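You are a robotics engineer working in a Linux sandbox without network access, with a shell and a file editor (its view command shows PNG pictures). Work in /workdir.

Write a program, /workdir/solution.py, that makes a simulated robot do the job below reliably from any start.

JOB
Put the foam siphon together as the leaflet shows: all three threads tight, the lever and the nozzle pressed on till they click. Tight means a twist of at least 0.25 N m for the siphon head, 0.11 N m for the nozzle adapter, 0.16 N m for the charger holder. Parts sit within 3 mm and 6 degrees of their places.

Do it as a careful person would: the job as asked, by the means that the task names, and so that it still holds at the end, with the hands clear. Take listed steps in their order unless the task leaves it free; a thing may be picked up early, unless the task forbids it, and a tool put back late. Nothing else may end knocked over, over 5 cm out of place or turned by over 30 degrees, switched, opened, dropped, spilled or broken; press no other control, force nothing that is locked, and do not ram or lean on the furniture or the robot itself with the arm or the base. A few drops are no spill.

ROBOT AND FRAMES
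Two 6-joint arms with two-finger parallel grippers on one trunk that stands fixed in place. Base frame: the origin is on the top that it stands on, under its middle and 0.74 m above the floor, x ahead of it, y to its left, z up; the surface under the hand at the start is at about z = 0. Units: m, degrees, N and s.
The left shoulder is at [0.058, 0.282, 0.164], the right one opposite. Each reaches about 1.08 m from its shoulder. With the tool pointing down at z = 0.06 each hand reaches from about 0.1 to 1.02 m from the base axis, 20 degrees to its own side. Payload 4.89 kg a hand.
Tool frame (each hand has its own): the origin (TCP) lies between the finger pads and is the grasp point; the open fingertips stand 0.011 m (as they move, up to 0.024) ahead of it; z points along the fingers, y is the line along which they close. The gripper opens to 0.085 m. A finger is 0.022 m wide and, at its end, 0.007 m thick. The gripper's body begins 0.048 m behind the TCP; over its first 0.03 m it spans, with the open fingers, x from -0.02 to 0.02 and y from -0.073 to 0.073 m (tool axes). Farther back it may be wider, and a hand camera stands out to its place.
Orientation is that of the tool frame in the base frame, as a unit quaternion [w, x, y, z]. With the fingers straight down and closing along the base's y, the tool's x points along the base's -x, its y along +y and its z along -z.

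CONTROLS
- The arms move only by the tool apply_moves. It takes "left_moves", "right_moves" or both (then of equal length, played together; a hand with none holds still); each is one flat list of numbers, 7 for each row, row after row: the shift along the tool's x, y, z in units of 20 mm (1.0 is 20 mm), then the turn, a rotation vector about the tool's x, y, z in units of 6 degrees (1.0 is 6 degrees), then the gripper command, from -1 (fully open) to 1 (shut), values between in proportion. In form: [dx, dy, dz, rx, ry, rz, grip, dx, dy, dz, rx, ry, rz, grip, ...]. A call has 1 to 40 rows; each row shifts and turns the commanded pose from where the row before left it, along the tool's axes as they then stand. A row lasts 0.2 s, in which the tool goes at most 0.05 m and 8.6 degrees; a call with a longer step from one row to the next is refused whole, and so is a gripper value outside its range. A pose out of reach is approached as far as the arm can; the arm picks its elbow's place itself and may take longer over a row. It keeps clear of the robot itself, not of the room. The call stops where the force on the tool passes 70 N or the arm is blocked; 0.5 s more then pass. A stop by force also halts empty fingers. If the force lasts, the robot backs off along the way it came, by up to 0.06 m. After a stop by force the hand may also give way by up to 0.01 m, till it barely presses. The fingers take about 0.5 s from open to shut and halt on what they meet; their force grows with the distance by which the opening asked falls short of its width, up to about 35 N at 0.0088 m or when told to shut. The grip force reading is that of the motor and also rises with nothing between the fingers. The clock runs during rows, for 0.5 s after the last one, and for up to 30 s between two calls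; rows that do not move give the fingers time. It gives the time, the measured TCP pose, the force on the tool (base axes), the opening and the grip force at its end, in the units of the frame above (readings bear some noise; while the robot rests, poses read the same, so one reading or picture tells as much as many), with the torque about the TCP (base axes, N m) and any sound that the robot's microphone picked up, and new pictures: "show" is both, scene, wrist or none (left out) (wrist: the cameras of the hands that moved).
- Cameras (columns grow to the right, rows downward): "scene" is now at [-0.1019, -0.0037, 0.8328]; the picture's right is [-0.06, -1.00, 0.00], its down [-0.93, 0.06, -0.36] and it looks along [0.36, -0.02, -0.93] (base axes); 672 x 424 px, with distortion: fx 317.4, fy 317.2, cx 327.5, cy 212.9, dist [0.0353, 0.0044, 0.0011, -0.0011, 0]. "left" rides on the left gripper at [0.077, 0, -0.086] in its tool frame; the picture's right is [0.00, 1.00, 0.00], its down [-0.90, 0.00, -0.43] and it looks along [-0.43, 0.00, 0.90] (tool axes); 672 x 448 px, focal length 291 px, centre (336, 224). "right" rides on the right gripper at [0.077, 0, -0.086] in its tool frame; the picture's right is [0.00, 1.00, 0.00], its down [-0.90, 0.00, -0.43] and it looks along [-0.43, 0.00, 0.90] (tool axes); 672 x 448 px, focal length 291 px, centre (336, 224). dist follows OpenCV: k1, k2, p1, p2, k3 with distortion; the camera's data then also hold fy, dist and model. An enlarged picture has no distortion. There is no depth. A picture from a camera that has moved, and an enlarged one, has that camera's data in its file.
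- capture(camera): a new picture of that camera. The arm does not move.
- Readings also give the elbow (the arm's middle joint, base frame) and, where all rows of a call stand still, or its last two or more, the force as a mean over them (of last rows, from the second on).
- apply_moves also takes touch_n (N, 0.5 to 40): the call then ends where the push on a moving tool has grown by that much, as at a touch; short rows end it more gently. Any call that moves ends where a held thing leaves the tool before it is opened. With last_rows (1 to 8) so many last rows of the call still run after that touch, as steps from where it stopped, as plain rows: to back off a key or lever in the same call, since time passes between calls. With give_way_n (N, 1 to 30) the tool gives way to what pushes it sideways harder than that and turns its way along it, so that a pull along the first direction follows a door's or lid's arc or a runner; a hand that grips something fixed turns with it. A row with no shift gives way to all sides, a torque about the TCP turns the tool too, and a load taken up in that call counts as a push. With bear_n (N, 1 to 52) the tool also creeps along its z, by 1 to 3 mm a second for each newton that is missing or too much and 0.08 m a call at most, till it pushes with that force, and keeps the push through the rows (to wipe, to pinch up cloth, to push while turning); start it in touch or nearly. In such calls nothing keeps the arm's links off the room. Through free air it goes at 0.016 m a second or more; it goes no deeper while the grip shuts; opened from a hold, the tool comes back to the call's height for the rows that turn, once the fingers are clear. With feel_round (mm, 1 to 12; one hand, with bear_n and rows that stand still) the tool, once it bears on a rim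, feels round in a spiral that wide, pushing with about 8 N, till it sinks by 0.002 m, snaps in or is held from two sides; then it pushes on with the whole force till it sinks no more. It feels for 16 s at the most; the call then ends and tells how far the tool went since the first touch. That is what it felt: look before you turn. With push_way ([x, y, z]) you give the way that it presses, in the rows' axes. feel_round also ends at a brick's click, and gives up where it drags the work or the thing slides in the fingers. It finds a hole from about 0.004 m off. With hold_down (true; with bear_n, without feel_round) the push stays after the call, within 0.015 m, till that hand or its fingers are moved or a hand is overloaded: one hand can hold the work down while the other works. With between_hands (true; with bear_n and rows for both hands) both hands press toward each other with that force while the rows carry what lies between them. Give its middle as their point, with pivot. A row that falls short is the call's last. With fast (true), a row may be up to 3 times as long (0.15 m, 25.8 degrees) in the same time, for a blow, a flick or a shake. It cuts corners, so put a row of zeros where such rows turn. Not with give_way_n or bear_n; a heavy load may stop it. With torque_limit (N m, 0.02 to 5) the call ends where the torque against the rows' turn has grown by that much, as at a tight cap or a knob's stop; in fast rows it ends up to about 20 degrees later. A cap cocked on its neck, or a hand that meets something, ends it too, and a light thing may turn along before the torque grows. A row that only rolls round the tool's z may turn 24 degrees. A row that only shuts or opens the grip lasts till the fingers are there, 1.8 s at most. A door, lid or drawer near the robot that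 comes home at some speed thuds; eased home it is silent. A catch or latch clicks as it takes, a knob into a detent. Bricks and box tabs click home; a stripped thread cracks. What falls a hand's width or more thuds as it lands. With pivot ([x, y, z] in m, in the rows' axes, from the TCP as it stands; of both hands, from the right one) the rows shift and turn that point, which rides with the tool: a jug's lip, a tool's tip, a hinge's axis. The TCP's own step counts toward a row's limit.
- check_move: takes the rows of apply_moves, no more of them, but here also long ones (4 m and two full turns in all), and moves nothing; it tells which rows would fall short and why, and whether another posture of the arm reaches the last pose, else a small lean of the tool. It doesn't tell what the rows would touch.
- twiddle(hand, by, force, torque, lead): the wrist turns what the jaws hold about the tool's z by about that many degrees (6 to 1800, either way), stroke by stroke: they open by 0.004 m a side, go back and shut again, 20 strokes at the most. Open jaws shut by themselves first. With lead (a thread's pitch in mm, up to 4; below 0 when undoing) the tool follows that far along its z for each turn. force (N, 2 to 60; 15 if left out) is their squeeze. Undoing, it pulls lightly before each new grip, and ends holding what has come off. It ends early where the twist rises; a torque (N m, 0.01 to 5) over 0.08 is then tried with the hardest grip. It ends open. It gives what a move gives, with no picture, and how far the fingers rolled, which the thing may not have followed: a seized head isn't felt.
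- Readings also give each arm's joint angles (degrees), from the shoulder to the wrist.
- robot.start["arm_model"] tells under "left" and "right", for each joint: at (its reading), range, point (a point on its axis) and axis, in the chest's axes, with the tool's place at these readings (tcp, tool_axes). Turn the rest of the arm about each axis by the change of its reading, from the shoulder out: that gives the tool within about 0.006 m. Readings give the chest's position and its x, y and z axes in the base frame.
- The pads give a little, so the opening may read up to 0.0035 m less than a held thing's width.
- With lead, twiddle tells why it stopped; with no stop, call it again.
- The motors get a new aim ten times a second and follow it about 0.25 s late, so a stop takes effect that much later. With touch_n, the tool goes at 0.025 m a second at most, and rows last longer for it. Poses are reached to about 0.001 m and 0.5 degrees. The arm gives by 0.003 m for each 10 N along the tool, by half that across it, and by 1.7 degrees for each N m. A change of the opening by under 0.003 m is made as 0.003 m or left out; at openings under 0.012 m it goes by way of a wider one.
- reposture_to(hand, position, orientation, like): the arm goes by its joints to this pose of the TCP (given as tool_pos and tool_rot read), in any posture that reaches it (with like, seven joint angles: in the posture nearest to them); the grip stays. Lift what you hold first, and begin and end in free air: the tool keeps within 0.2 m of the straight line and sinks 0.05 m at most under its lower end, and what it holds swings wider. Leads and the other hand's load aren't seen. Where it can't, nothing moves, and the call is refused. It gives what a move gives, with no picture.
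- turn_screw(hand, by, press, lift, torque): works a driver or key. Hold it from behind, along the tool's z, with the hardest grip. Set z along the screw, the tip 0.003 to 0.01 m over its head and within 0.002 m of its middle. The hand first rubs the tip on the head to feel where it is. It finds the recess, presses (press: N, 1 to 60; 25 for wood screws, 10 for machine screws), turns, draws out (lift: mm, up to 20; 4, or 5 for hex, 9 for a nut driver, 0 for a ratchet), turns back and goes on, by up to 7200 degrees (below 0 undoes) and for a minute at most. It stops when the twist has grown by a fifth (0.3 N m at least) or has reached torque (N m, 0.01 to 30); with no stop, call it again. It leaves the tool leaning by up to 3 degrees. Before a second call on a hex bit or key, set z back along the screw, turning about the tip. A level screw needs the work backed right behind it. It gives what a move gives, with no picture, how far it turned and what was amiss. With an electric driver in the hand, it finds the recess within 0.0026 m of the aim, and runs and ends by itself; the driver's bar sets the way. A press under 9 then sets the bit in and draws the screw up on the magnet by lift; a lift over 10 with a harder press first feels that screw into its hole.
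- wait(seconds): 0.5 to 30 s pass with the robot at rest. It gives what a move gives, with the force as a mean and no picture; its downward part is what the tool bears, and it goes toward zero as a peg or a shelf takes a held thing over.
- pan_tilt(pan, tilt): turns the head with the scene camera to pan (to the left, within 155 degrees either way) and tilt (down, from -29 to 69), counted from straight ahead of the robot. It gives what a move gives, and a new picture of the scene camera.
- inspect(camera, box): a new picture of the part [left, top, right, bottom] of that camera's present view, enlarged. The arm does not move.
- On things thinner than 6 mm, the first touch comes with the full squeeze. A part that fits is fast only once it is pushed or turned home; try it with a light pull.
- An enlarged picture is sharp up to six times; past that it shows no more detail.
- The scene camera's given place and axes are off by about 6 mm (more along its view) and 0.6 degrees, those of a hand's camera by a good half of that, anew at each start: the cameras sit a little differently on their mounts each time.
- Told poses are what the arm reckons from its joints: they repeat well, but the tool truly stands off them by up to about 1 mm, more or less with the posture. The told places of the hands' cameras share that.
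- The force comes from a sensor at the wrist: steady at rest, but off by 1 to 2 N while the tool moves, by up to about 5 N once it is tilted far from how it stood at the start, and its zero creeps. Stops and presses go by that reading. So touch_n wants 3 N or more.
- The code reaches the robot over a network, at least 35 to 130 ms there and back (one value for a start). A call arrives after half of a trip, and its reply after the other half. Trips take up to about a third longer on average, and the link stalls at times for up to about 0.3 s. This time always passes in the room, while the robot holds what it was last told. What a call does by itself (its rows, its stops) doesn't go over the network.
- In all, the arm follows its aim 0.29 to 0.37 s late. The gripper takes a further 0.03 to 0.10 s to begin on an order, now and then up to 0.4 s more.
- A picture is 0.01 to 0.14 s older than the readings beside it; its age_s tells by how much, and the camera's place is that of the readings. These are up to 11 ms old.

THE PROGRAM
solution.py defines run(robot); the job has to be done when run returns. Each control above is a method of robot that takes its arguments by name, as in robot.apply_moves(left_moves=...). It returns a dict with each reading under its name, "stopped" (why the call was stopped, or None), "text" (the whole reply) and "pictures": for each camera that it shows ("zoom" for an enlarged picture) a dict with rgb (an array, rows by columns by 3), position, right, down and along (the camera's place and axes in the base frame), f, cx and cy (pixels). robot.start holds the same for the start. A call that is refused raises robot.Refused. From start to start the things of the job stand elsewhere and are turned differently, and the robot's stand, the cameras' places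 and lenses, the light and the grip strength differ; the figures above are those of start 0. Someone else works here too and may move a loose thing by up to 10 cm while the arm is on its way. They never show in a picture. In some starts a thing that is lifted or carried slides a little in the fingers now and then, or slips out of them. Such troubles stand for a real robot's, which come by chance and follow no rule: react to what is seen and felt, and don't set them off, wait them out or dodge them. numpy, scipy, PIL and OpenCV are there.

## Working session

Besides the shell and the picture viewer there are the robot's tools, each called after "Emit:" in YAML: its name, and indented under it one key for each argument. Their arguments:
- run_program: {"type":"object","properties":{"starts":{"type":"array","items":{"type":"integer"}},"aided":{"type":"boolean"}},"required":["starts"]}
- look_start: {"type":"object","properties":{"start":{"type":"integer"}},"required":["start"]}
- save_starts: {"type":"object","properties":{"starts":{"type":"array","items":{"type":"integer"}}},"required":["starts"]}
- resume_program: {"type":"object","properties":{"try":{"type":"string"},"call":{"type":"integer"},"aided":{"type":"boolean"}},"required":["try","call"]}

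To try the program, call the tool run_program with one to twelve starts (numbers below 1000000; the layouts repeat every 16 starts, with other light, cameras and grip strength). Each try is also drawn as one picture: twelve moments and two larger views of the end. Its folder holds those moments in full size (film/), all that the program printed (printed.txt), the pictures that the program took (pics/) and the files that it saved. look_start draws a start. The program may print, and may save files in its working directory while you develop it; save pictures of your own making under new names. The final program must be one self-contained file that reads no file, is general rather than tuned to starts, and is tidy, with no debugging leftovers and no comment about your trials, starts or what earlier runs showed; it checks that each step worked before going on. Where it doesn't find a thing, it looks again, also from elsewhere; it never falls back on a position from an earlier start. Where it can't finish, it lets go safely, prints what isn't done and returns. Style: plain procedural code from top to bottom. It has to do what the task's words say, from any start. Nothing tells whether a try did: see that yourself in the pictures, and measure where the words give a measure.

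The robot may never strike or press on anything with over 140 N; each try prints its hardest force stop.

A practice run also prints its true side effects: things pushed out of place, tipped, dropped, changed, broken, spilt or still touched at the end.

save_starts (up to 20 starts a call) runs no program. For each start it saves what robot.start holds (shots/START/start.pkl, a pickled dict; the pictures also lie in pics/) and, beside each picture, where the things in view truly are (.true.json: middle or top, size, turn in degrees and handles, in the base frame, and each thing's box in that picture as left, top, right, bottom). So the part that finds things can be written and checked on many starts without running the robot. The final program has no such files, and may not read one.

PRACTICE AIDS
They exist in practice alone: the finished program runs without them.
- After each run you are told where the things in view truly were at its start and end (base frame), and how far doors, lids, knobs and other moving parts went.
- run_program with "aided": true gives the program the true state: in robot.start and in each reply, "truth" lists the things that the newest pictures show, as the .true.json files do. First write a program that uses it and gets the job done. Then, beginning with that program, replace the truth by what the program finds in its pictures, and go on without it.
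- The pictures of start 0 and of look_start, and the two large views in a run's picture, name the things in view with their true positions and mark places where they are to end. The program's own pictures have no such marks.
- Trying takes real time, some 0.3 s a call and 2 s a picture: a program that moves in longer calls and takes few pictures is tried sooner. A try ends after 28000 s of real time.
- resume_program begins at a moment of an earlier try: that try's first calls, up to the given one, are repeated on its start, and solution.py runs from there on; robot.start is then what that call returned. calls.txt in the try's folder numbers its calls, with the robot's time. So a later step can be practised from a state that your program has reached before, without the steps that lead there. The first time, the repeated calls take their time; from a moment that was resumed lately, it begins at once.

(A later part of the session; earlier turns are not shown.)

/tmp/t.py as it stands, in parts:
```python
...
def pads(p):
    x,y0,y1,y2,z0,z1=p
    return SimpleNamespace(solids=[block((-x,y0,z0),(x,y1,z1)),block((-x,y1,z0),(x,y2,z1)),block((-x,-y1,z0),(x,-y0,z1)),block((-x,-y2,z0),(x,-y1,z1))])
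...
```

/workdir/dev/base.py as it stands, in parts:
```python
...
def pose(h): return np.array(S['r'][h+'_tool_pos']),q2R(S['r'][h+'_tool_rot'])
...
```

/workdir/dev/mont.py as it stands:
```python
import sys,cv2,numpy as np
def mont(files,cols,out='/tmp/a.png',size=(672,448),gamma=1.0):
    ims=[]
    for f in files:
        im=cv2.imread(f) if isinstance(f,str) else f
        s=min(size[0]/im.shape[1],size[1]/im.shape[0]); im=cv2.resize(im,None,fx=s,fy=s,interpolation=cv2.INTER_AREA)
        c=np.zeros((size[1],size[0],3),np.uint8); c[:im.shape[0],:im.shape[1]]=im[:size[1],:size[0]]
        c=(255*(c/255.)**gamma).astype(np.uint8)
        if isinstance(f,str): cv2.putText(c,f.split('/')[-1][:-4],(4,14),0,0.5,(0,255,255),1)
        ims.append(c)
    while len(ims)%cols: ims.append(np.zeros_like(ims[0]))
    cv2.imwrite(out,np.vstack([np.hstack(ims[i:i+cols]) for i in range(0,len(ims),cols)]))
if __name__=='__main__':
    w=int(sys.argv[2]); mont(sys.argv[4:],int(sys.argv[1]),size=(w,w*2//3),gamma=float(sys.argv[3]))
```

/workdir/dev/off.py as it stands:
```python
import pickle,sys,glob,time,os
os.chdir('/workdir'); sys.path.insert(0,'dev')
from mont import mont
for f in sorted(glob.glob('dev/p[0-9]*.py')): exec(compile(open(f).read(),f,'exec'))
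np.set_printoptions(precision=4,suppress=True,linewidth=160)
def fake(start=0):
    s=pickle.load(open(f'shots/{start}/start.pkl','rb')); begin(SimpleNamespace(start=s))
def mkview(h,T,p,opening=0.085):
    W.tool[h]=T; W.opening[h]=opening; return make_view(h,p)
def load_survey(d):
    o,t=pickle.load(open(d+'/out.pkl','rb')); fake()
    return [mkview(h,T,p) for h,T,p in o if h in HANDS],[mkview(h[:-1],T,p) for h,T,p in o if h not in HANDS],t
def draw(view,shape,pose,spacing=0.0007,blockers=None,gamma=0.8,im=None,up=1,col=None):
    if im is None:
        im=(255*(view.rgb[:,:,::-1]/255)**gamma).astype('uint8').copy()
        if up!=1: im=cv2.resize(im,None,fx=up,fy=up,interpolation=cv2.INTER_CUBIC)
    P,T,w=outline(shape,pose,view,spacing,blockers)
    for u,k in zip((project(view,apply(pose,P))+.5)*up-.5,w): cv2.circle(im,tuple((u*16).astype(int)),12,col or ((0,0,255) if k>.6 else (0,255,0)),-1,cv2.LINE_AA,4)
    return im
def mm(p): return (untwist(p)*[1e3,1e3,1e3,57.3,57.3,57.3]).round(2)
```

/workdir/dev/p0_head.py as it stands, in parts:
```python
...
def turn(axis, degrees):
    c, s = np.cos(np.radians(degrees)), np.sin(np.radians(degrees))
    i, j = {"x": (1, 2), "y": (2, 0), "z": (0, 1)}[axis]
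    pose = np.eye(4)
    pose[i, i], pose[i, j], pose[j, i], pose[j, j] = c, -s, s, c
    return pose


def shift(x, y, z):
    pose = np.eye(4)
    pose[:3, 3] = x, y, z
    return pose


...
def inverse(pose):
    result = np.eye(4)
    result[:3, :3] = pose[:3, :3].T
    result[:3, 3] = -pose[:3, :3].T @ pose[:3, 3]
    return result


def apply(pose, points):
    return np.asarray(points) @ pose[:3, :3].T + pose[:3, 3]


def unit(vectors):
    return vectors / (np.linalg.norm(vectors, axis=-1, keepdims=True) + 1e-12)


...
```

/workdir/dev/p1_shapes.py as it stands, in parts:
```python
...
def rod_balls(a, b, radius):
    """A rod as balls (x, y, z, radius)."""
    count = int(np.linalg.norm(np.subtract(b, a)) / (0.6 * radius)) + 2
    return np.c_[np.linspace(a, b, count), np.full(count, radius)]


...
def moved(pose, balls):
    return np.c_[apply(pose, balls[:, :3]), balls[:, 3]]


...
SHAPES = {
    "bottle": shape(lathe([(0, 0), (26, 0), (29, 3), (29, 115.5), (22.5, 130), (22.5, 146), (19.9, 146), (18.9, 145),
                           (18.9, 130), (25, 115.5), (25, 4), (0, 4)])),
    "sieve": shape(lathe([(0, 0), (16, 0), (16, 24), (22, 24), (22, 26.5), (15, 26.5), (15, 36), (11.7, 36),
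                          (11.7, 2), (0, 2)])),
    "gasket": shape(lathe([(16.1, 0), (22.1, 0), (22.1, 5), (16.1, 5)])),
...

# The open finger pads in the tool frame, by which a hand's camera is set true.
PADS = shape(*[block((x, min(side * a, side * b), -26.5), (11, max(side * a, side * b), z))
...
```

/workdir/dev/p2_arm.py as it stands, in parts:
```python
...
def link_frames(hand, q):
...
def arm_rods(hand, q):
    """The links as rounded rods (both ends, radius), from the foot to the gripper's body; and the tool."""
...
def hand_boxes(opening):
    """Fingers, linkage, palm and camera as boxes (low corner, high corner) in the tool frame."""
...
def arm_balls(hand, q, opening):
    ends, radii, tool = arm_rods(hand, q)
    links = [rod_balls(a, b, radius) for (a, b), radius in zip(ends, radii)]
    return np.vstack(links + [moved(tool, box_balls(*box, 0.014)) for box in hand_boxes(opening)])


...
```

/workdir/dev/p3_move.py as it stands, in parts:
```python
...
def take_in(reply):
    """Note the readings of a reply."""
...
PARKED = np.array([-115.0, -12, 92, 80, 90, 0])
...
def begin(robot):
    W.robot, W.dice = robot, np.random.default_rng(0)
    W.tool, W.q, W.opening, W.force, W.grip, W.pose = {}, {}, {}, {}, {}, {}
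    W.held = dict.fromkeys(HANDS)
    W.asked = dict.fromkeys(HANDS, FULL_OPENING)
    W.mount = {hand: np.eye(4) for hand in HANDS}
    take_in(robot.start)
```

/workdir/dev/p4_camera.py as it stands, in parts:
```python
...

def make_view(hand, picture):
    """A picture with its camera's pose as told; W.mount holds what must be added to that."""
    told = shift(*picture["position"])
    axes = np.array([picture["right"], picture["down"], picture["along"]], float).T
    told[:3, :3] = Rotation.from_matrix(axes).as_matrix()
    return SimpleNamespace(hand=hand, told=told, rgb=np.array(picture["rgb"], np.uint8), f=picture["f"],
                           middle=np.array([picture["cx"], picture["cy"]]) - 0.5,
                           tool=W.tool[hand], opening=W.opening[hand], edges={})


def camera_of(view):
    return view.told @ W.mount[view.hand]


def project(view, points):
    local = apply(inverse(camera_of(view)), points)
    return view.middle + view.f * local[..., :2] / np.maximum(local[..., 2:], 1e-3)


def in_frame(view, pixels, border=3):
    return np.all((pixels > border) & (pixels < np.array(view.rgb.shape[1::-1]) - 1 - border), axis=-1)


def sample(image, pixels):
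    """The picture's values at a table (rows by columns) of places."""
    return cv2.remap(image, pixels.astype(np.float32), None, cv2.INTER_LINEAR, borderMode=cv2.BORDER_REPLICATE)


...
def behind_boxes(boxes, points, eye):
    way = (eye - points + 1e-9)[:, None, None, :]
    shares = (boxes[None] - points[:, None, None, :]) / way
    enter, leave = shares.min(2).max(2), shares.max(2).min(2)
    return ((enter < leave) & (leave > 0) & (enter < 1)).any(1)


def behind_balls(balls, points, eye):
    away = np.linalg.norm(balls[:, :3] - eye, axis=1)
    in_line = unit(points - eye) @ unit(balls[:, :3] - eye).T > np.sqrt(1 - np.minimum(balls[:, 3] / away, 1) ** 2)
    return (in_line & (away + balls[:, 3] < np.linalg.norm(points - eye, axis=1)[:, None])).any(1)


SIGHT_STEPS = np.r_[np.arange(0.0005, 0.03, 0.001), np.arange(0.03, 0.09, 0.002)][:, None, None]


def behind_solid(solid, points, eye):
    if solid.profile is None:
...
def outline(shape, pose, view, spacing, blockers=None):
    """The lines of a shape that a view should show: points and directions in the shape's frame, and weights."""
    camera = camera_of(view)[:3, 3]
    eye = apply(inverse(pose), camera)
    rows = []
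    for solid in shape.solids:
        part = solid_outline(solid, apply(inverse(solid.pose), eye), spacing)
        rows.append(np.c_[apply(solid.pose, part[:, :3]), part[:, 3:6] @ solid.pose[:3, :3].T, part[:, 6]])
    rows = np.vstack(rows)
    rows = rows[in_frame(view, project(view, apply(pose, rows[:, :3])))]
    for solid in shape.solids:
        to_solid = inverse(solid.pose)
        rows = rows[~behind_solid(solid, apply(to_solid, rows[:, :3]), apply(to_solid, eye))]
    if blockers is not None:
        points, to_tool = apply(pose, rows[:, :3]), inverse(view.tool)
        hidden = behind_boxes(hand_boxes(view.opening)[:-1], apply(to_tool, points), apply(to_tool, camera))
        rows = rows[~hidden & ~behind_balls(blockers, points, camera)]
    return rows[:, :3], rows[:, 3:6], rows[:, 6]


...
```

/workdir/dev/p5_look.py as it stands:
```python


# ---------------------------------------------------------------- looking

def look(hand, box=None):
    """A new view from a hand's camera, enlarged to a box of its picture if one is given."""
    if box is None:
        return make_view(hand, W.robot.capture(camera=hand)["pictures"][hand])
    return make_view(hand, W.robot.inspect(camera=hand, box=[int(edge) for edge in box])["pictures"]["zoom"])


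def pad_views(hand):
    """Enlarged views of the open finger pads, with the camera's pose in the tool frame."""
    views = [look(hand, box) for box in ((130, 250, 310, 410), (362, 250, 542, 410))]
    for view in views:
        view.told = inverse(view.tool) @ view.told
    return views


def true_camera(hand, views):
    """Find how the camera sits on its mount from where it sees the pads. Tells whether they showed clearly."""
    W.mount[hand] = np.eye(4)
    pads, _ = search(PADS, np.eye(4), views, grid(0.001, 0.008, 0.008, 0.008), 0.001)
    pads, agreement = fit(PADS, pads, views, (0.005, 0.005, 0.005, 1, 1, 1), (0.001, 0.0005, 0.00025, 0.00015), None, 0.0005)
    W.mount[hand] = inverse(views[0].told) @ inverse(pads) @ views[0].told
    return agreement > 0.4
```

```bash
cd /workdir; cat >> dev/off.py <<'E'
NAMES={'bottle':'siphon bottle','sieve':'infusion sieve','gasket':'head gasket','head':'siphon head','valve':'piston valve','adapter':'nozzle adapter','charger':'gas charger','holder':'charger holder','nozzle':'foam nozzle','lever':'siphon lever','black rack':'sieve rack','white rack':'charger rack','blue rack':'valve rack','leaflet':'siphon leaflet'}
def survey_of(k,verbose=False):
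    d=glob.glob(f'runs/00[89]_start{k}')[0]; V,pads,t=pickle.load(open(d+'/out.pkl','rb')); fake(k)
    c=f'/tmp/mount{k}.pkl'
    if verbose or not os.path.exists(c):
        for h in HANDS:
            res=[]
            for sel in ((slice(0,2),slice(2,4)) if verbose else ())+(slice(0,4),):
                ok=true_camera(h,pads[h][sel]); res.append((ok,mm(W.mount[h])))
            if verbose: print(k,h,*res)
        pickle.dump(W.mount,open(c,'wb'))
    W.mount=pickle.load(open(c,'rb'))
    return V,{n:t[v] for n,v in NAMES.items() if v in t}
E
cat > /tmp/v.py <<'E'
exec(open('dev/off.py').read())
ims=[]
for k in range(16):
    V,t=survey_of(k,True); ims.append(V[-1].rgb[:,:,::-1])
mont(ims,4,size=(500,334))
E
time python3 /tmp/v.py | sed 's/np.True_/T/g; s/np.False_/F/g; s/array//g; s/  */ /g'
```

```text
0 left (T, ([-1.22, 0.63, -2.96, 0.52, -0.23, -0.39])) (T, ([-1.51, 0.45, -3.43, 0.42, -0.15, -0.36])) (T, ([-1.63, 0.38, -3.24, 0.4 , -0.06, -0.34]))
0 right (T, ([ 2.12, 0.27, 4.86, 0.5 , -0.23, -0.06])) (T, ([ 1.87, -0.22, 4.79, 0.4 , -0.31, -0.16])) (T, ([ 0.65, -1. , 5.05, -0.12, 0.29, -0.36]))
1 left (T, ([ 3.91, 1.19, 5.45, -0.22, 0.44, -0.06])) (T, ([ 4.39, 1.1 , 5.37, -0.25, 0.44, 0. ])) (F, ([ 3.75, 0.95, 5.07, -0.27, 0.64, -0.14]))
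1 right (T, ([-2.08, 0.19, -2.65, 0.18, -0.42, -0.17])) (T, ([-2.06, 0.07, -2.53, -0.04, -0.42, -0.23])) (T, ([-2.29, 0.01, -2.62, 0.02, -0.31, -0.18]))
2 left (T, ([ -0.62, -1.53, -10.71, 0.06, 0.24, 0.18])) (T, ([-1.2 , -2.85, -7.27, 0.14, 0.26, 0.01])) (F, ([-0.53, -3.49, -7.23, -0.03, 0.21, 0.35]))
2 right (T, ([-4.65, 2.28, 5.74, 0.4 , -0.1 , -0.36])) (T, ([-4.24, 3.88, 1.21, 0.15, 0. , 0.36])) (T, ([-4.44, 3.83, 1.22, 0.09, 0.08, 0.28]))
3 left (T, ([ 4.06, 2.42, -0.75, -0.24, -0.59, 0.27])) (T, ([ 4.18, 2.41, -0.73, -0.36, -0.46, 0.3 ])) (F, ([ 4.4 , 2.46, -1.02, -0.24, -0.6 , 0.48]))
3 right (T, ([-0.08, 0.47, 0.03, 0.36, -0.07, 0.11])) (T, ([-0.15, -0.02, 0.25, 0.31, 0.05, 0.09])) (T, ([ 0.34, -0.05, 0.27, 0.25, -0.13, 0.27]))
4 left (T, ([ 1.08, -2.04, 5.88, -0.17, 0.43, -0.01])) (T, ([ 1.24, -1.82, 5.8 , -0.01, 0.34, -0.06])) (T, ([ 1.2 , -1.94, 5.84, -0.1 , 0.37, -0.02]))
4 right (T, ([-0.63, 0.39, 5.35, 0.24, 0.11, 0.09])) (T, ([-0.27, 0.11, 5.72, -0.06, 0.18, 0.1 ])) (F, ([-1.23, -0.94, 5.87, -0.54, 0.54, 0.03]))
5 left (T, ([-1.84, 3.72, -0.49, 0.2 , -0.28, -0.22])) (T, ([-1.67, 3.34, -0.78, 0.17, -0.24, -0.14])) (T, ([-0.65, 2.83, -0.51, -0.21, -0.7 , 0.09]))
5 right (T, ([-4.37, 0.12, 0.37, 0.58, -0.17, 0.02])) (T, ([-4.81, -0.06, 0.35, 0.43, -0.1 , -0.12])) (T, ([-5.09, -0.03, 0.31, 0.47, 0.06, -0.15]))
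6 left (T, ([ 1.97, -3.2 , -3.46, 0.06, -0.08, 0.25])) (T, ([ 2.03, -3.15, -3.41, 0.27, 0.15, 0.42])) (F, ([ 2.19, -3.36, -3.47, 0.14, -0.04, 0.3 ]))
6 right (T, ([-0.4 , -1.9 , 3.44, 0.81, 0.34, -0.45])) (T, ([-0.16, -0.15, 0.22, 0.5 , 0.46, -0.3 ])) (T, ([-1.9 , -1.54, 0.44, -0.17, 1.11, -0.61]))
7 left (T, ([-0.56, 1.25, 0.44, 0.27, 0.03, -0.07])) (T, ([-0.42, 1.33, 0.71, 0.29, 0.14, -0.14])) (F, ([-0.1 , 0.86, 0.5 , 0.14, -0.01, 0.19]))
7 right (T, ([-1.6 , -1.53, 0.93, 0.45, -0.11, 0.13])) (T, ([-1.87, -1.54, 0.55, 0.39, 0.02, -0. ])) (T, ([-1.45, -1.55, 0.59, 0.39, -0.18, 0.09]))
8 left (T, ([ 2.33, 1.12, 0.29, -0.08, 0.18, 0.2 ])) (T, ([2.69, 1.55, 0.21, 0.05, 0.16, 0.27])) (T, ([ 2.35, 1.15, 0.11, -0.11, 0.28, 0.36]))
8 right (T, ([-1. , -4.67, -3.43, 0.28, -0.06, 0.56])) (T, ([-1.15, -4.75, -3.1 , 0.07, 0.09, 0.67])) (T, ([-1.04, -4.85, -3.34, 0.16, -0.02, 0.59]))
9 left (T, ([-2.45, 1.37, -2.65, -0.06, 0.25, -0.09])) (T, ([-2.69, 1.3 , -2.35, -0.05, 0.43, -0.09])) (T, ([-3.03, 1.28, -2.53, -0.11, 0.51, -0.2 ]))
9 right (T, ([-0.7 , 0.55, 0.13, 0.21, -0.11, 0.23])) (T, ([-0.97, 0.36, 0.2 , 0.15, 0.05, 0.19])) (T, ([-0.92, 0.5 , 0.14, 0.21, 0.01, 0.19]))
10 left (T, ([ 0.83, 2.78, -2.53, -0.09, -0.04, 0.09])) (T, ([ 0.5 , 2.52, -2.59, -0.12, 0.03, 0.06])) (T, ([ 0.33, 2.52, -2.57, -0.13, 0.12, 0.02]))
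10 right (T, ([-0.42, -0.42, 3.81, 0.27, 0.35, 0.16])) (T, ([-0.49, -0.65, 3.99, 0.05, 0.32, 0.1 ])) (T, ([-0.36, -0.54, 3.89, 0.16, 0.29, 0.14]))
11 left (T, ([-3.22, 0.3 , -1.66, -0.34, 0.42, -0.02])) (T, ([-3.41, -0.03, -1.89, -0.29, 0.4 , -0.04])) (T, ([-3.87, -0.33, -1.68, -0.5 , 0.62, -0.08]))
11 right (T, ([ 0.18, 0.99, 1.15, 0.11, -0.13, 0.43])) (T, ([ 0.04, 1.21, 0.87, 0.12, -0.06, 0.43])) (T, ([ 0.12, 1.2 , 0.85, 0.13, -0.1 , 0.43]))
12 left (T, ([-1.06, 1.04, -0.09, -0. , -0.04, 0.21])) (T, ([-0.9 , 0.88, -0.18, 0.06, -0. , 0.19])) (T, ([-0.73, 0.65, -0.13, -0.09, -0.11, 0.19]))
12 right (T, ([-1.77, 0.27, -1.09, 0.33, -0.04, 0.08])) (T, ([-1.95, 0.74, -0.58, 0.28, 0.17, 0.01])) (F, ([-2.75, -0.52, -0.73, -0.18, 0.44, -0.05]))
13 left (T, ([ 2.49, 4.33, -5.29, -0.02, 0.29, -0.04])) (T, ([ 2.32, 4.7 , -5.08, 0.09, 0.35, 0.01])) (T, ([ 2.82, 4.4 , -5.23, -0.01, 0.15, 0.03]))
13 right (T, ([-0.19, 3.09, 4.67, 0.24, -0.16, -0.13])) (T, ([ 0.3 , 2.87, 4.48, 0.24, -0.25, -0.08])) (T, ([ 0.66, 2.68, 4.56, 0.12, -0.43, -0.04]))
14 left (T, ([ 1.07, -0.59, -5.53, -0.41, 0.29, -0.08])) (T, ([ 1. , -0.92, -5.59, -0.38, 0.33, -0.19])) (T, ([ 1.5 , -1.24, -5.45, -0.62, 0.13, -0.04]))
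14 right (T, ([-2.74, -0.75, 5.34, 0.18, -0.41, 0.12])) (T, ([-2.51, -0.87, 5.16, 0.04, -0.31, 0.12])) (F, ([-2.66, -0.95, 5.19, 0.14, -0.39, 0.04]))
15 left (T, ([-0.47, 1.22, 0.48, -0.32, -0.36, 0.04])) (T, ([-0.31, 1.08, 0.52, -0.3 , -0.4 , 0.04])) (T, ([-0.28, 1.15, 0.48, -0.31, -0.42, 0.07]))
15 right (T, ([2.03, 1.94, 3.05, 0.04, 0.12, 0.17])) (T, ([ 1.59, 1.56, 3.22, -0.03, 0.12, 0.09])) (F, ([ 1.6 , 1.26, 3.1 , -0.18, 0.2 , 0.11]))
real	0m9.707s
user	0m18.447s
sys	0m0.452s
```

View /tmp/a.png

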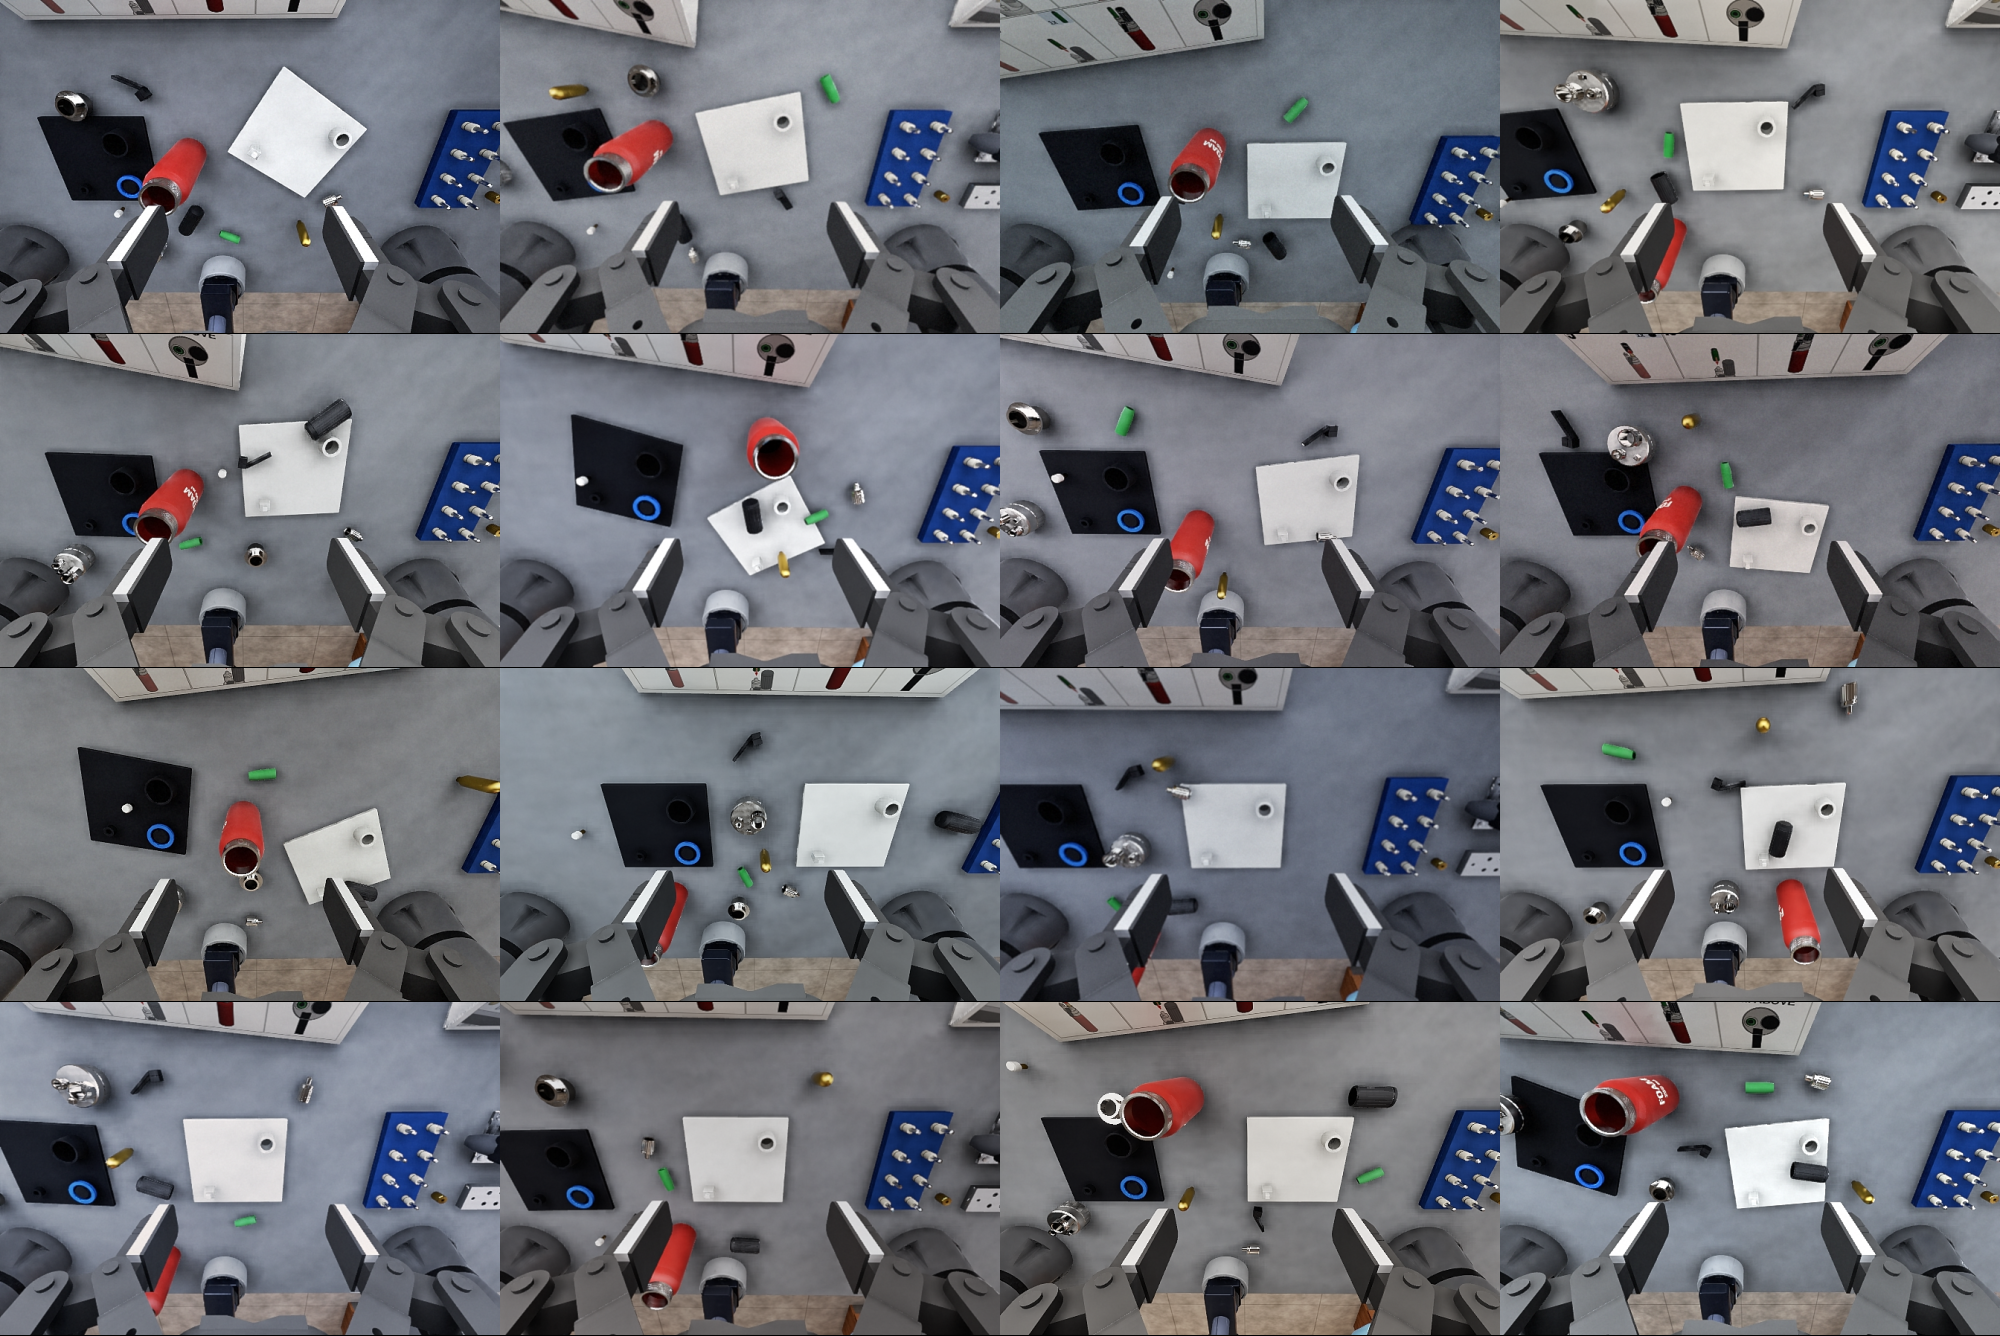

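```bash
cd /workdir; cat > /tmp/v.py <<'E'
exec(open('dev/off.py').read())
for k in range(16):
    d=glob.glob(f'runs/00[89]_start{k}')[0]; V,pads,t=pickle.load(open(d+'/out.pkl','rb')); fake(k)
    for h in HANDS:
        v0=make_view(h,W.robot.start['pictures'][h]); M=inverse(v0.tool)@v0.told
        res=[]
        dd=[mm(inverse(M)@v.told)[:3] for v in pads[h][::2]]
        for v in pads[h]: v.told=M
        for sel in (slice(0,2),slice(2,4),slice(0,4)):
            ok=true_camera(h,pads[h][sel]); res.append((ok,mm(W.mount[h])))
        print(k,h,M[:3,3] if k<3 else '',round(v0.f),dd if k<3 else '',res[0][0],res[1][0],res[2][0],res[0][1]-res[2][1],res[1][1]-res[2][1])
E
time python3 /tmp/v.py | sed 's/True/T/g; s/False/F/g; s/array//g; s/  */ /g'
```

```text
0 left [ 0.0763 -0.0004 -0.0857] 291 [([-0.26, -0.14, -0.4 ]), ([0.07, 0.01, 0.12])] T T T [ 0. 0.01 -0.03 0. 0. -0.01] [ 0.04 -0.02 0.04 -0.01 -0.01 0.02]
0 right [ 0.0766 0.0006 -0.0869] 291 [([ 0.3 , -0.49, -0.03]), ([0.5 , 0. , 0.04])] T T T [ 0.02 -0.01 0. -0.01 0. 0.01] [-0.02 -0.01 0. 0. 0. -0.01]
1 left [ 0.0763 -0.0004 -0.0859] 291 [([ 0.27, -0.12, -0.14]), ([-0.14, -0.09, -0.1 ])] T T T [ 0. 0.02 -0.01 0.02 -0.01 -0.01] [ 0.03 -0.03 0.02 -0.02 0. 0.02]
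1 right [ 0.0766 0.0008 -0.0869] 291 [([-0.01, -0.07, -0.01]), ([-0.02, -0.09, -0.16])] T T T [-0.01 0.07 -0.02 0.03 0.02 0.02] [-0.05 -0.05 0.03 -0.03 0.01 -0.02]
2 left [ 0.0756 -0.0005 -0.0836] 291 [([-0.09, 0.27, 0.13]), ([ 0.3 , -0.04, 0.15])] T T T [-0.11 1.87 -3.83 0.04 0.02 -0.07] [ 0.3 -0.13 0.18 -0.03 -0.08 0.15]
2 right [ 0.0769 0.0007 -0.087 ] 291 [([-0.04, -0.08, 0.14]), ([ 0.17, -0.18, 0.25])] T T T [ 0.04 0.06 -0.01 0.03 -0.01 0.02] [-0.04 -0.06 0.01 -0.04 0.01 -0.03]
3 left 291 T T T [ 0.06 0.04 -0.03 0.02 -0.04 -0.01] [-0.02 -0.02 0.02 -0.02 0.02 0. ]
3 right 291 T T T [ 0.02 -0.01 0.01 0. 0. 0.02] [-0.03 0.01 -0.01 0.01 0.01 -0.02]
4 left 291 T T T [-0.07 0.01 0. 0. 0.02 -0.03] [ 0.07 0. 0.01 0. -0.02 0.01]
4 right 291 T T T [ 0.09 0.03 0. 0.02 -0.02 0.03] [-0.06 -0.03 0.02 -0.02 0.01 -0.03]
5 left 291 T T T [-0.03 0.02 -0.02 0.01 0.01 -0.02] [ 0.05 -0.05 0.02 -0.02 -0.01 0.02]
5 right 291 T T T [ 0.05 0.05 -0.01 0.03 0. 0.03] [-0.04 -0.03 0.02 -0.03 0.01 -0.03]
6 left 291 T T T [ 0.01 0.04 0.01 0.02 -0.01 -0.02] [-0.01 -0.02 -0.01 -0.02 0.01 0. ]
6 right 291 T T T [ 0.56 -2.31 4.57 -0.11 -0.16 0.29] [-0.06 -0.04 0.01 -0.02 0.03 -0.02]
7 left 291 T T T [ 0.01 -0.02 -0.01 -0.02 -0.01 0. ] [0. 0.02 0.01 0.01 0. 0.01]
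7 right 291 T T T [ 0.09 0.02 -0.01 0.01 -0.02 0.04] [-0.1 -0.01 0.01 -0.02 0.03 -0.04]
8 left 291 T T T [-0.03 0.01 -0.02 0. 0.01 -0.02] [ 0.04 0. 0.01 0. -0.01 0.01]
8 right 291 T T T [ 0.31 -0.02 0.02 -0.01 -0.11 0.1 ] [ 0.08 -0.04 0.04 -0.02 -0.02 0.05]
9 left 291 T T T [ 0.02 0.02 0. 0.01 -0.01 0. ] [-0.03 -0.02 -0.01 -0.01 0.01 0. ]
9 right 291 T T T [ 0. -0.03 0.01 -0.03 0. 0.02] [ 0.01 0.04 -0.01 0.02 -0.01 -0.01]
10 left 291 T T T [ 0.02 0.05 -0.02 0.03 -0.02 -0.02] [-0.01 -0.03 0.01 -0.01 0.01 0. ]
10 right 291 T T T [ 0.01 0.02 -0.03 0.02 -0.01 0.01] [ 0.01 -0.04 0.02 -0.02 0. -0.02]
11 left 291 T T T [ 0. 0.02 -0.03 0.01 -0.01 -0.01] [ 0.03 -0.02 0.02 -0.01 -0.01 0.03]
11 right 291 T T T [ 0.03 0.04 -0.01 0.02 -0.01 0.02] [-0.05 -0.03 0.02 -0.02 0.01 -0.03]
12 left 291 T T T [-0.01 0.01 0. 0. 0. -0.02] [0.01 0. 0. 0. 0.01 0.01]
12 right 291 T T T [ 0.08 0.03 0. 0.02 -0.01 0.04] [-0.04 -0.01 0. -0.01 0.01 -0.02]
13 left 291 T T T [ 0.04 0.02 -0.02 0.01 -0.03 0. ] [-0.03 -0.02 0.01 -0.01 0.02 0.01]
13 right 291 T T T [ 0.03 0.04 -0.01 0.02 0. 0.01] [-0.02 -0.03 0.01 -0.02 0.01 -0.01]
14 left 291 T T T [-0.03 -0.01 -0.01 0. 0. -0.02] [ 0.04 0.01 0. 0.01 -0.01 0.01]
14 right 291 T T T [ 0.05 0.02 0. 0.01 -0.02 0.02] [-0.07 -0.02 0.02 -0.01 0.02 -0.02]
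15 left 291 T T T [-0.02 0.02 -0.02 0.01 0. -0.02] [ 0.03 -0.01 0.01 0. 0. 0.02]
15 right 291 T T T [-0.02 0.03 -0.03 0.02 0.01 -0.01] [ 0. -0.02 0.03 -0.01 -0.01 -0.01]
real	0m9.105s
user	0m17.782s
sys	0m0.142s
```

```bash
cd /workdir; python3 - <<'E'
t=open('dev/p4_camera.py').read()
a=t.index("def make_view"); b=t.index("def camera_of")
t=t[:a]+'''def told_camera(picture):
    told = shift(*picture["position"])
    axes = np.array([picture["right"], picture["down"], picture["along"]], float).T
    told[:3, :3] = Rotation.from_matrix(axes).as_matrix()
    return told


def make_view(hand, picture):
    """A picture with the pose of the tool, and with the parts of the robot that may hide things in it."""
    ends, radii, _ = arm_rods(hand, W.q[hand])
    robot = [rod_balls(a, b, radius) for (a, b), radius in zip(ends[:4], radii)]
    robot += [MAST, arm_balls(OTHER[hand], W.q[OTHER[hand]], W.opening[OTHER[hand]])]
    return SimpleNamespace(hand=hand, tool=told_camera(picture) @ inverse(W.told_mount[hand]), opening=W.opening[hand],
                           rgb=np.array(picture["rgb"], np.uint8), f=picture["f"], robot=np.vstack(robot),
                           middle=np.array([picture["cx"], picture["cy"]]) - 0.5, edges={})


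'''+t[b:]
t=t.replace("return view.told @ W.mount[view.hand]","return view.tool @ W.mount[view.hand]")
a=t.index("def behind_balls"); b=t.index("SIGHT_STEPS =")
t=t[:a]+'''def behind_balls(balls, points, eye):
    away, ranges = np.linalg.norm(balls[:, :3] - eye, axis=1), np.linalg.norm(points - eye, axis=1)
    toward, sights = (balls[:, :3] - eye) / away[:, None], (points - eye) / ranges[:, None]
    width = np.arcsin(np.minimum(balls[:, 3] / away, 1))
    middle = unit(sights.sum(0))
    near = toward @ middle > np.cos(width + np.arccos((sights @ middle).min(initial=1)))
    return ((sights @ toward[near].T > np.cos(width[near])) & ((away + balls[:, 3])[near] < ranges[:, None])).any(1)


'''+t[b:]
t=t.replace("~behind_balls(blockers, points, camera)]","~behind_balls(np.vstack([blockers, view.robot]), points, camera)]")
open('dev/p4_camera.py','w').write(t)
t=open('dev/p3_move.py').read()
t=t.replace('''    W.mount = {hand: np.eye(4) for hand in HANDS}
    take_in(robot.start)
''','''    take_in(robot.start)
    W.told_mount = {hand: inverse(W.tool[hand]) @ told_camera(robot.start["pictures"][hand]) for hand in HANDS}
    W.mount = dict(W.told_mount)
''')
open('dev/p3_move.py','w').write(t)
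t=open('dev/p5_look.py').read()
t=t.replace('''with the camera's pose in the tool frame.''','''as seen in the tool frame.''').replace("view.told = inverse(view.tool) @ view.told","view.tool = np.eye(4)")
t=t.replace("    W.mount[hand] = np.eye(4)\n","    W.mount[hand] = W.told_mount[hand]\n").replace("inverse(views[0].told) @ inverse(pads) @ views[0].told","inverse(pads) @ W.told_mount[hand]")
open('dev/p5_look.py','w').write(t)
t=open('dev/off.py').read()
t=t[:t.index('def survey_of')]+'''def survey_of(k):
    d=glob.glob(f'runs/00[89]_start{k}')[0]; V,pads,t=pickle.load(open(d+'/out.pkl','rb')); fake(k)
    for v in V:
        W.q=v.q; w=make_view(v.hand,dict(position=v.told[:3,3],right=v.told[:3,0],down=v.told[:3,1],along=v.told[:3,2],rgb=v.rgb,f=v.f,cx=v.middle[0]+.5,cy=v.middle[1]+.5))
        v.tool,v.robot=w.tool,w.robot
    c=f'/tmp/mountb{k}.pkl'
    if not os.path.exists(c):
        for h in HANDS:
            for v in pads[h]: v.tool=np.eye(4)
            assert true_camera(h,pads[h])
        pickle.dump(W.mount,open(c,'wb'))
    W.mount=pickle.load(open(c,'rb')); W.q={h:PARKED for h in HANDS}; W.tool={h:link_frames(h,PARKED)[-1] for h in HANDS}
    return V,{n:t[v] for n,v in NAMES.items() if v in t}
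'''
open('dev/off.py','w').write(t)
E
cat > /tmp/v.py <<'E'
exec(open('dev/off.py').read())
S={}
for k in range(16):
    V,t=survey_of(k)
    for v in V:
        table=np.median(v.rgb[:270].reshape(-1,3),0); S.setdefault('table',[]).append(table)
        for n,e in t.items():
            p=np.array(e['centre'],float)
            if n=='valve': p[2]+=.008
            if n=='gasket': p+=(.019,0,.002)
            if 'rack' in n: p[2]=.008 if n!='blue rack' else .016
            if n=='leaflet': continue
            u=project(v,p[None])[0]
            if not (5<u[0]<667 and 5<u[1]<268): continue
            S.setdefault(n,[]).append(np.median(v.rgb[int(u[1])-1:int(u[1])+2,int(u[0])-1:int(u[0])+2].reshape(-1,3),0)/table)
for n,a in S.items():
    a=np.array(a); l=a.mean(1); c=a/a.sum(1,keepdims=True)
    print(n,len(a),'lum',np.percentile(l,[5,25,50,75,95]).round(2),'r',np.percentile(c[:,0],[10,50,90]).round(2),'g',np.percentile(c[:,1],[10,50,90]).round(2),'b',np.percentile(c[:,2],[10,50,90]).round(2))
E
time python3 /tmp/v.py
```

```text
table 176 lum [107.92 122.   133.33 139.67 156.42] r [0.31 0.32 0.33] g [0.32 0.33 0.33] b [0.34 0.35 0.36]
bottle 86 lum [0.   0.28 0.68 0.8  0.95] r [nan nan nan] g [nan nan nan] b [nan nan nan]
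sieve 78 lum [0.08 0.19 0.41 0.78 1.7 ] r [nan nan nan] g [nan nan nan] b [nan nan nan]
gasket 117 lum [0.86 0.92 0.96 1.01 1.09] r [0.13 0.14 0.16] g [0.31 0.32 0.34] b [0.5  0.53 0.55]
adapter 90 lum [0.4  0.72 1.11 1.73 2.03] r [0.34 0.36 0.38] g [0.33 0.33 0.34] b [0.28 0.31 0.32]
lever 93 lum [0.06 0.12 0.23 0.39 0.61] r [0.3  0.33 0.34] g [0.31 0.33 0.33] b [0.33 0.34 0.38]
black rack 120 lum [0.12 0.16 0.18 0.19 0.22] r [0.29 0.3  0.32] g [0.31 0.32 0.33] b [0.36 0.38 0.4 ]
white rack 127 lum [1.3  1.55 1.64 1.7  1.77] r [0.34 0.35 0.35] g [0.33 0.34 0.34] b [0.31 0.32 0.33]
charger 90 lum [0.34 0.4  0.47 0.64 1.51] r [0.46 0.5  0.51] g [0.37 0.38 0.39] b [0.1  0.12 0.16]
nozzle 95 lum [0.65 0.74 0.82 0.93 1.01] r [0.19 0.22 0.24] g [0.47 0.51 0.56] b [0.25 0.27 0.28]
blue rack 51 lum [0.45 0.47 0.51 0.53 0.57] r [0.11 0.13 0.14] g [0.27 0.28 0.28] b [0.58 0.59 0.61]
head 73 lum [0.34 0.69 0.9  1.5  1.73] r [0.34 0.35 0.36] g [0.33 0.34 0.34] b [0.3  0.31 0.32]
valve 82 lum [1.48 1.67 1.77 1.84 2.02] r [0.34 0.35 0.35] g [0.33 0.34 0.34] b [0.31 0.32 0.33]
holder 89 lum [0.18 0.28 0.4  0.45 0.55] r [0.32 0.33 0.34] g [0.32 0.33 0.33] b [0.34 0.34 0.35]/tmp/v.py:17: RuntimeWarning: invalid value encountered in divide
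  a=np.array(a); l=a.mean(1); c=a/a.sum(1,keepdims=True)

real	0m6.004s
user	0m10.126s
sys	0m0.387s
```

```bash
cd /workdir; cat >> dev/p5_look.py <<'E'


# Tints as shares of red and green, how far they may be off, and brightness relative to the table.
TINTS = {"red": (0.70, 0.15, 0.22, 0.08, 1.4), "blue": (0.14, 0.32, 0.07, 0.7, 1.4), "navy": (0.13, 0.28, 0.08, 0.25, 0.7),
         "green": (0.21, 0.53, 0.12, 0.25, 1.5), "gold": (0.50, 0.39, 0.11, 0.15, 1.8), "black": (0.31, 0.32, 0.08, 0, 0.28),
         "dark": (0.33, 0.33, 0.07, 0, 0.58), "white": (0.34, 0.335, 0.04, 1.3, 9), "shiny": (0.34, 0.33, 0.08, 0, 9)}
TABLE_STEP = 0.003
TABLE = np.dstack(np.meshgrid(np.arange(-0.12, 0.66, TABLE_STEP), np.arange(-0.66, 0.66, TABLE_STEP), 0.0))


def balls_of(names):
    return np.vstack([np.zeros((0, 4))] + [moved(W.pose[name], SHAPES[name].balls) for name in names if name in W.pose])


def paint_box(image, view, pose, box, value):
    corners = project(view, apply(pose, list(itertools.product(*box.T))))
    cv2.fillConvexPoly(image, cv2.convexHull(np.clip(corners, -5000, 5000).astype(np.int32)), value)


def free_map(view, blockers):
    """Where a picture shows neither the robot nor these balls."""
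    free = np.ones(view.rgb.shape[:2], np.float32)
    for box in hand_boxes(view.opening)[:-1]:
        paint_box(free, view, view.tool, box + [[-0.001], [0.001]], 0)
    balls = np.vstack([view.robot, blockers])
    depths = apply(inverse(camera_of(view)), balls[:, :3])[:, 2]
    balls, depths = balls[depths > 0.05], depths[depths > 0.05]
    for pixel, radius in zip(project(view, balls[:, :3]).astype(int).tolist(), view.f * balls[:, 3] / depths):
        cv2.circle(free, pixel, int(1.15 * radius + 1), 0, -1)
    return free


def tint_map(view, tint):
    """Where a picture has a tint that is not just that of a rack."""
    if tint not in view.edges:
        rgb = view.rgb.astype(np.float32) / W.table_colour[view.hand] + np.float32(0.02)
        light = rgb.mean(2)
        red, green, off, darkest, brightest = TINTS[tint]
        found = np.hypot(rgb[..., 0] / 3 / light - red, rgb[..., 1] / 3 / light - green) < off
        found &= (light > darkest) & (light < brightest)
        if tint == "shiny":
            kernel = np.ones((2 * int(view.f / 200) + 3,) * 2, np.uint8)
            found &= (cv2.morphologyEx(light, cv2.MORPH_TOPHAT, kernel) > 0.3) | (light > 1.85)
            found = cv2.dilate(found.astype(np.uint8), kernel) > 0
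        view.edges[tint] = found, light
    found, light = view.edges[tint]
    for rack in {"black rack", "white rack"} & set(W.pose):
        plate = np.zeros(light.shape, np.uint8)
        paint_box(plate, view, W.pose[rack], SHAPES[rack].solids[0].box, 1)
        if plate.any():
            found = found & ~((plate > 0) & (np.abs(np.log(light / np.median(light[plate > 0]))) < 0.25))
    return found.astype(np.float32)


def likely_places(name, views):
    """Places on the table where the views agree on a patch of a thing's tint and size, the best first."""
    shape = SHAPES[name]
    cells = TABLE + (0, 0, shape.height)
    blockers = balls_of(set(W.pose) - {name})
    tinted, seen = 0, 0.7
    for view in views:
        pixels = project(view, cells)
        free = sample(free_map(view, blockers[blockers[:, 2] > 0.008]), pixels) * in_frame(view, pixels)
        tinted, seen = tinted + free * sample(tint_map(view, shape.tint), pixels), seen + free
    width = max(0.2 * min(shape.size, 0.06 if name in PARTS else 0.2) / TABLE_STEP, 1)
    patch = cv2.GaussianBlur(tinted / seen, (0, 0), width) - cv2.GaussianBlur(tinted / seen, (0, 0), 3 * width)
    peaks = (patch == cv2.dilate(patch, np.ones((2 * int(2 * width) + 1,) * 2))) & (patch > 0.3 * patch.max())
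    return cells[peaks][np.argsort(-patch[peaks])]


def support_height(point):
    """The height of the table, or of the rack's plate, under a point."""
    for rack in {"black rack", "white rack"} & set(W.pose):
        plate = SHAPES[rack].solids[0].box[1]
        if np.all(np.abs(apply(inverse(W.pose[rack]), point)[:2]) < plate[:2]):
            return plate[2]
    return 0.0


def resting_poses(name, place, rest):
    """The poses in which a thing may rest on one of its sides at a place."""
    shape = SHAPES[name]
    balls = moved(rest @ shift(*-shape.middle), shape.balls)
    height = support_height(place) - (balls[:, 2] - 0.9 * balls[:, 3]).min()
    round_on_end = len(shape.solids) == 1 and shape.solids[0].profile is not None and abs(rest[2, 2]) > 0.99
    yaws = [0] if round_on_end else np.arange(0, 360, 15 if name in PARTS else 6)
    return [shift(*place[:2], height) @ turn("z", yaw) @ rest @ shift(*-shape.middle) for yaw in yaws]


def middle_of(name, pose=None):
    return apply(W.pose[name] if pose is None else pose, SHAPES[name].middle)


def clearest(views, point, blockers, count):
    """The views that show a point from nearest by."""
    def shows(view):
        eye, to_tool = camera_of(view)[:3, 3], inverse(view.tool)
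        return (in_frame(view, project(view, point), 15)
                and not behind_balls(np.vstack([blockers, view.robot]), point[None], eye)[0]
                and not behind_boxes(hand_boxes(view.opening)[:-1], apply(to_tool, point[None]), apply(to_tool, eye))[0])
    return sorted(filter(shows, views), key=lambda view: np.linalg.norm(camera_of(view)[:3, 3] - point) / view.f)[:count]
E
python3 - <<'E'
t=open('/workdir/dev/p1_shapes.py').read()
t=t.replace("# The open finger pads in","""PARTS = ("bottle", "sieve", "gasket", "head", "valve", "adapter", "lever", "charger", "holder", "nozzle")
ON_FOOT, ON_SIDE, ON_TOP = np.eye(4), turn("x", 90), turn("x", 180)
for name, tint, height, rests in (
        ("bottle", "red", 0.05, [ON_FOOT, ON_SIDE]),
        ("sieve", "shiny", 0.028, [ON_FOOT, turn("x", 76), ON_TOP]),
        ("gasket", "blue", 0.02, [ON_FOOT]),
        ("head", "shiny", 0.035, [ON_FOOT, ON_SIDE, turn("y", 160)]),
        ("valve", "white", 0.019, [ON_FOOT, ON_SIDE, ON_TOP]),
        ("adapter", "shiny", 0.014, [ON_SIDE, ON_FOOT]),
        ("lever", "dark", 0.01, [turn("y", 90), turn("y", -90), turn("x", 144), turn("x", -19)]),
        ("charger", "gold", 0.03, [ON_FOOT, ON_SIDE]),
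        ("holder", "dark", 0.018, [ON_SIDE, ON_FOOT, ON_TOP]),
        ("nozzle", "green", 0.01, [ON_SIDE, ON_FOOT, ON_TOP]),
        ("black rack", "black", 0.008, [ON_FOOT]),
        ("white rack", "white", 0.008, [ON_FOOT]),
        ("blue rack", "navy", 0.016, [ON_FOOT])):
    SHAPES[name].tint, SHAPES[name].height, SHAPES[name].rests = tint, height, rests

# The open finger pads in""")
open('/workdir/dev/p1_shapes.py','w').write(t)
E
cat > /tmp/v.py <<'E'
exec(open('dev/off.py').read())
order=['black rack','white rack','blue rack','bottle','gasket','nozzle','charger','head','sieve','holder','lever','adapter','valve']
for k in range(16):
    V,t=survey_of(k); t0=time.time(); out=[]
    W.table_colour={h:np.median([np.median(v.rgb[:270].reshape(-1,3),0) for v in V if v.hand==h],0).astype(np.float32) for h in HANDS}
    e=t['leaflet']; W.pose['leaflet']=shift(*e['centre'][:2],0)@turn('z',e['yaw'])
    for n in order:
        P=likely_places(n,V); e=t[n]; d=np.linalg.norm(P[:,:2]-e['centre'][:2],axis=1); i=d.argmin()
        out.append(f"{n[:7]} {i}/{len(P)} {d[i]*1000:.0f}")
        W.pose[n]=shift(*e['centre'])@turn('z',e['yaw'])@shift(*-SHAPES[n].middle)
    print(k,' | '.join(out),round(time.time()-t0,1))
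E
time python3 /tmp/v.py
```

```text
0 black r 0/1 22 | white r 0/3 4 | blue ra 0/1 5 | bottle 0/1 15 | gasket 0/1 19 | nozzle 0/1 3 | charger 0/3 4 | head 0/24 4 | sieve 1/27 15 | holder 0/19 2 | lever 13/36 9 | adapter 0/29 3 | valve 0/31 2 2.2
1 black r 0/1 22 | white r 0/4 8 | blue ra 0/1 7 | bottle 0/1 16 | gasket 0/1 20 | nozzle 0/1 3 | charger 0/5 3 | head 0/24 6 | sieve 5/29 9 | holder 0/20 3 | lever 2/30 17 | adapter 0/30 5 | valve 0/47 3 1.9
2 black r 0/4 19 | white r 0/2 6 | blue ra 0/1 11 | bottle 0/1 10 | gasket 0/1 19 | nozzle 0/1 4 | charger 0/2 4 | head 0/23 8 | sieve 1/28 12 | holder 0/19 2 | lever 4/33 12 | adapter 0/28 4 | valve 0/30 1 1.7
3 black r 0/1 17 | white r 0/3 7 | blue ra 0/1 7 | bottle 0/2 11 | gasket 0/1 21 | nozzle 0/1 3 | charger 0/2 5 | head 0/22 21 | sieve 0/24 16 | holder 0/19 3 | lever 3/28 9 | adapter 0/32 4 | valve 0/45 7 1.8Traceback (most recent call last):
  File "/tmp/v.py", line 8, in <module>
    P=likely_places(n,V); e=t[n]; d=np.linalg.norm(P[:,:2]-e['centre'][:2],axis=1); i=d.argmin()
                            ~^^^
KeyError: 'blue rack'

real	0m8.759s
user	0m8.844s
sys	0m0.535s
```

```bash
cd /workdir; cat > /tmp/v.py <<'E'
exec(open('dev/off.py').read())
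order=['black rack','white rack','blue rack','bottle','gasket','nozzle','charger','head','sieve','holder','lever','adapter','valve']
ims=[]
for k in (0,1):
    V,t=survey_of(k); t0=time.time(); out=[]
    W.table_colour={h:np.median([np.median(v.rgb[:270].reshape(-1,3),0) for v in V if v.hand==h],0).astype(np.float32) for h in HANDS}
    e=t['leaflet']; W.pose['leaflet']=shift(*e['centre'][:2],0)@turn('z',e['yaw'])
    for n in order:
        if n in('head','lever','valve','black rack'):
            cells=TABLE+(0,0,SHAPES[n].height); blockers=balls_of(set(W.pose)-{n}); tinted,seen,col=0,.7,0
            for view in V:
                pixels=project(view,cells); free=sample(free_map(view,blockers[blockers[:,2]>.008]),pixels)*in_frame(view,pixels)
                tinted,seen=tinted+free*sample(tint_map(view,SHAPES[n].tint),pixels),seen+free; col=col+free[...,None]*sample(view.rgb,pixels)
            im=np.dstack([tinted/seen*255]*2+[np.minimum(seen*30,255)]) if n!='black rack' else (col/(seen-.69)[...,None])[...,::-1]
            ims.append(cv2.resize(im.astype('uint8').transpose(1,0,2)[::-1,::-1],None,fx=2,fy=2))
        e=t[n]; W.pose[n]=shift(*e['centre'])@turn('z',e['yaw'])@shift(*-SHAPES[n].middle)
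mont(ims[:4],2,size=(880,520))
E
time python3 /tmp/v.py
```

```text
real	0m1.916s
user	0m1.963s
sys	0m0.252s
```

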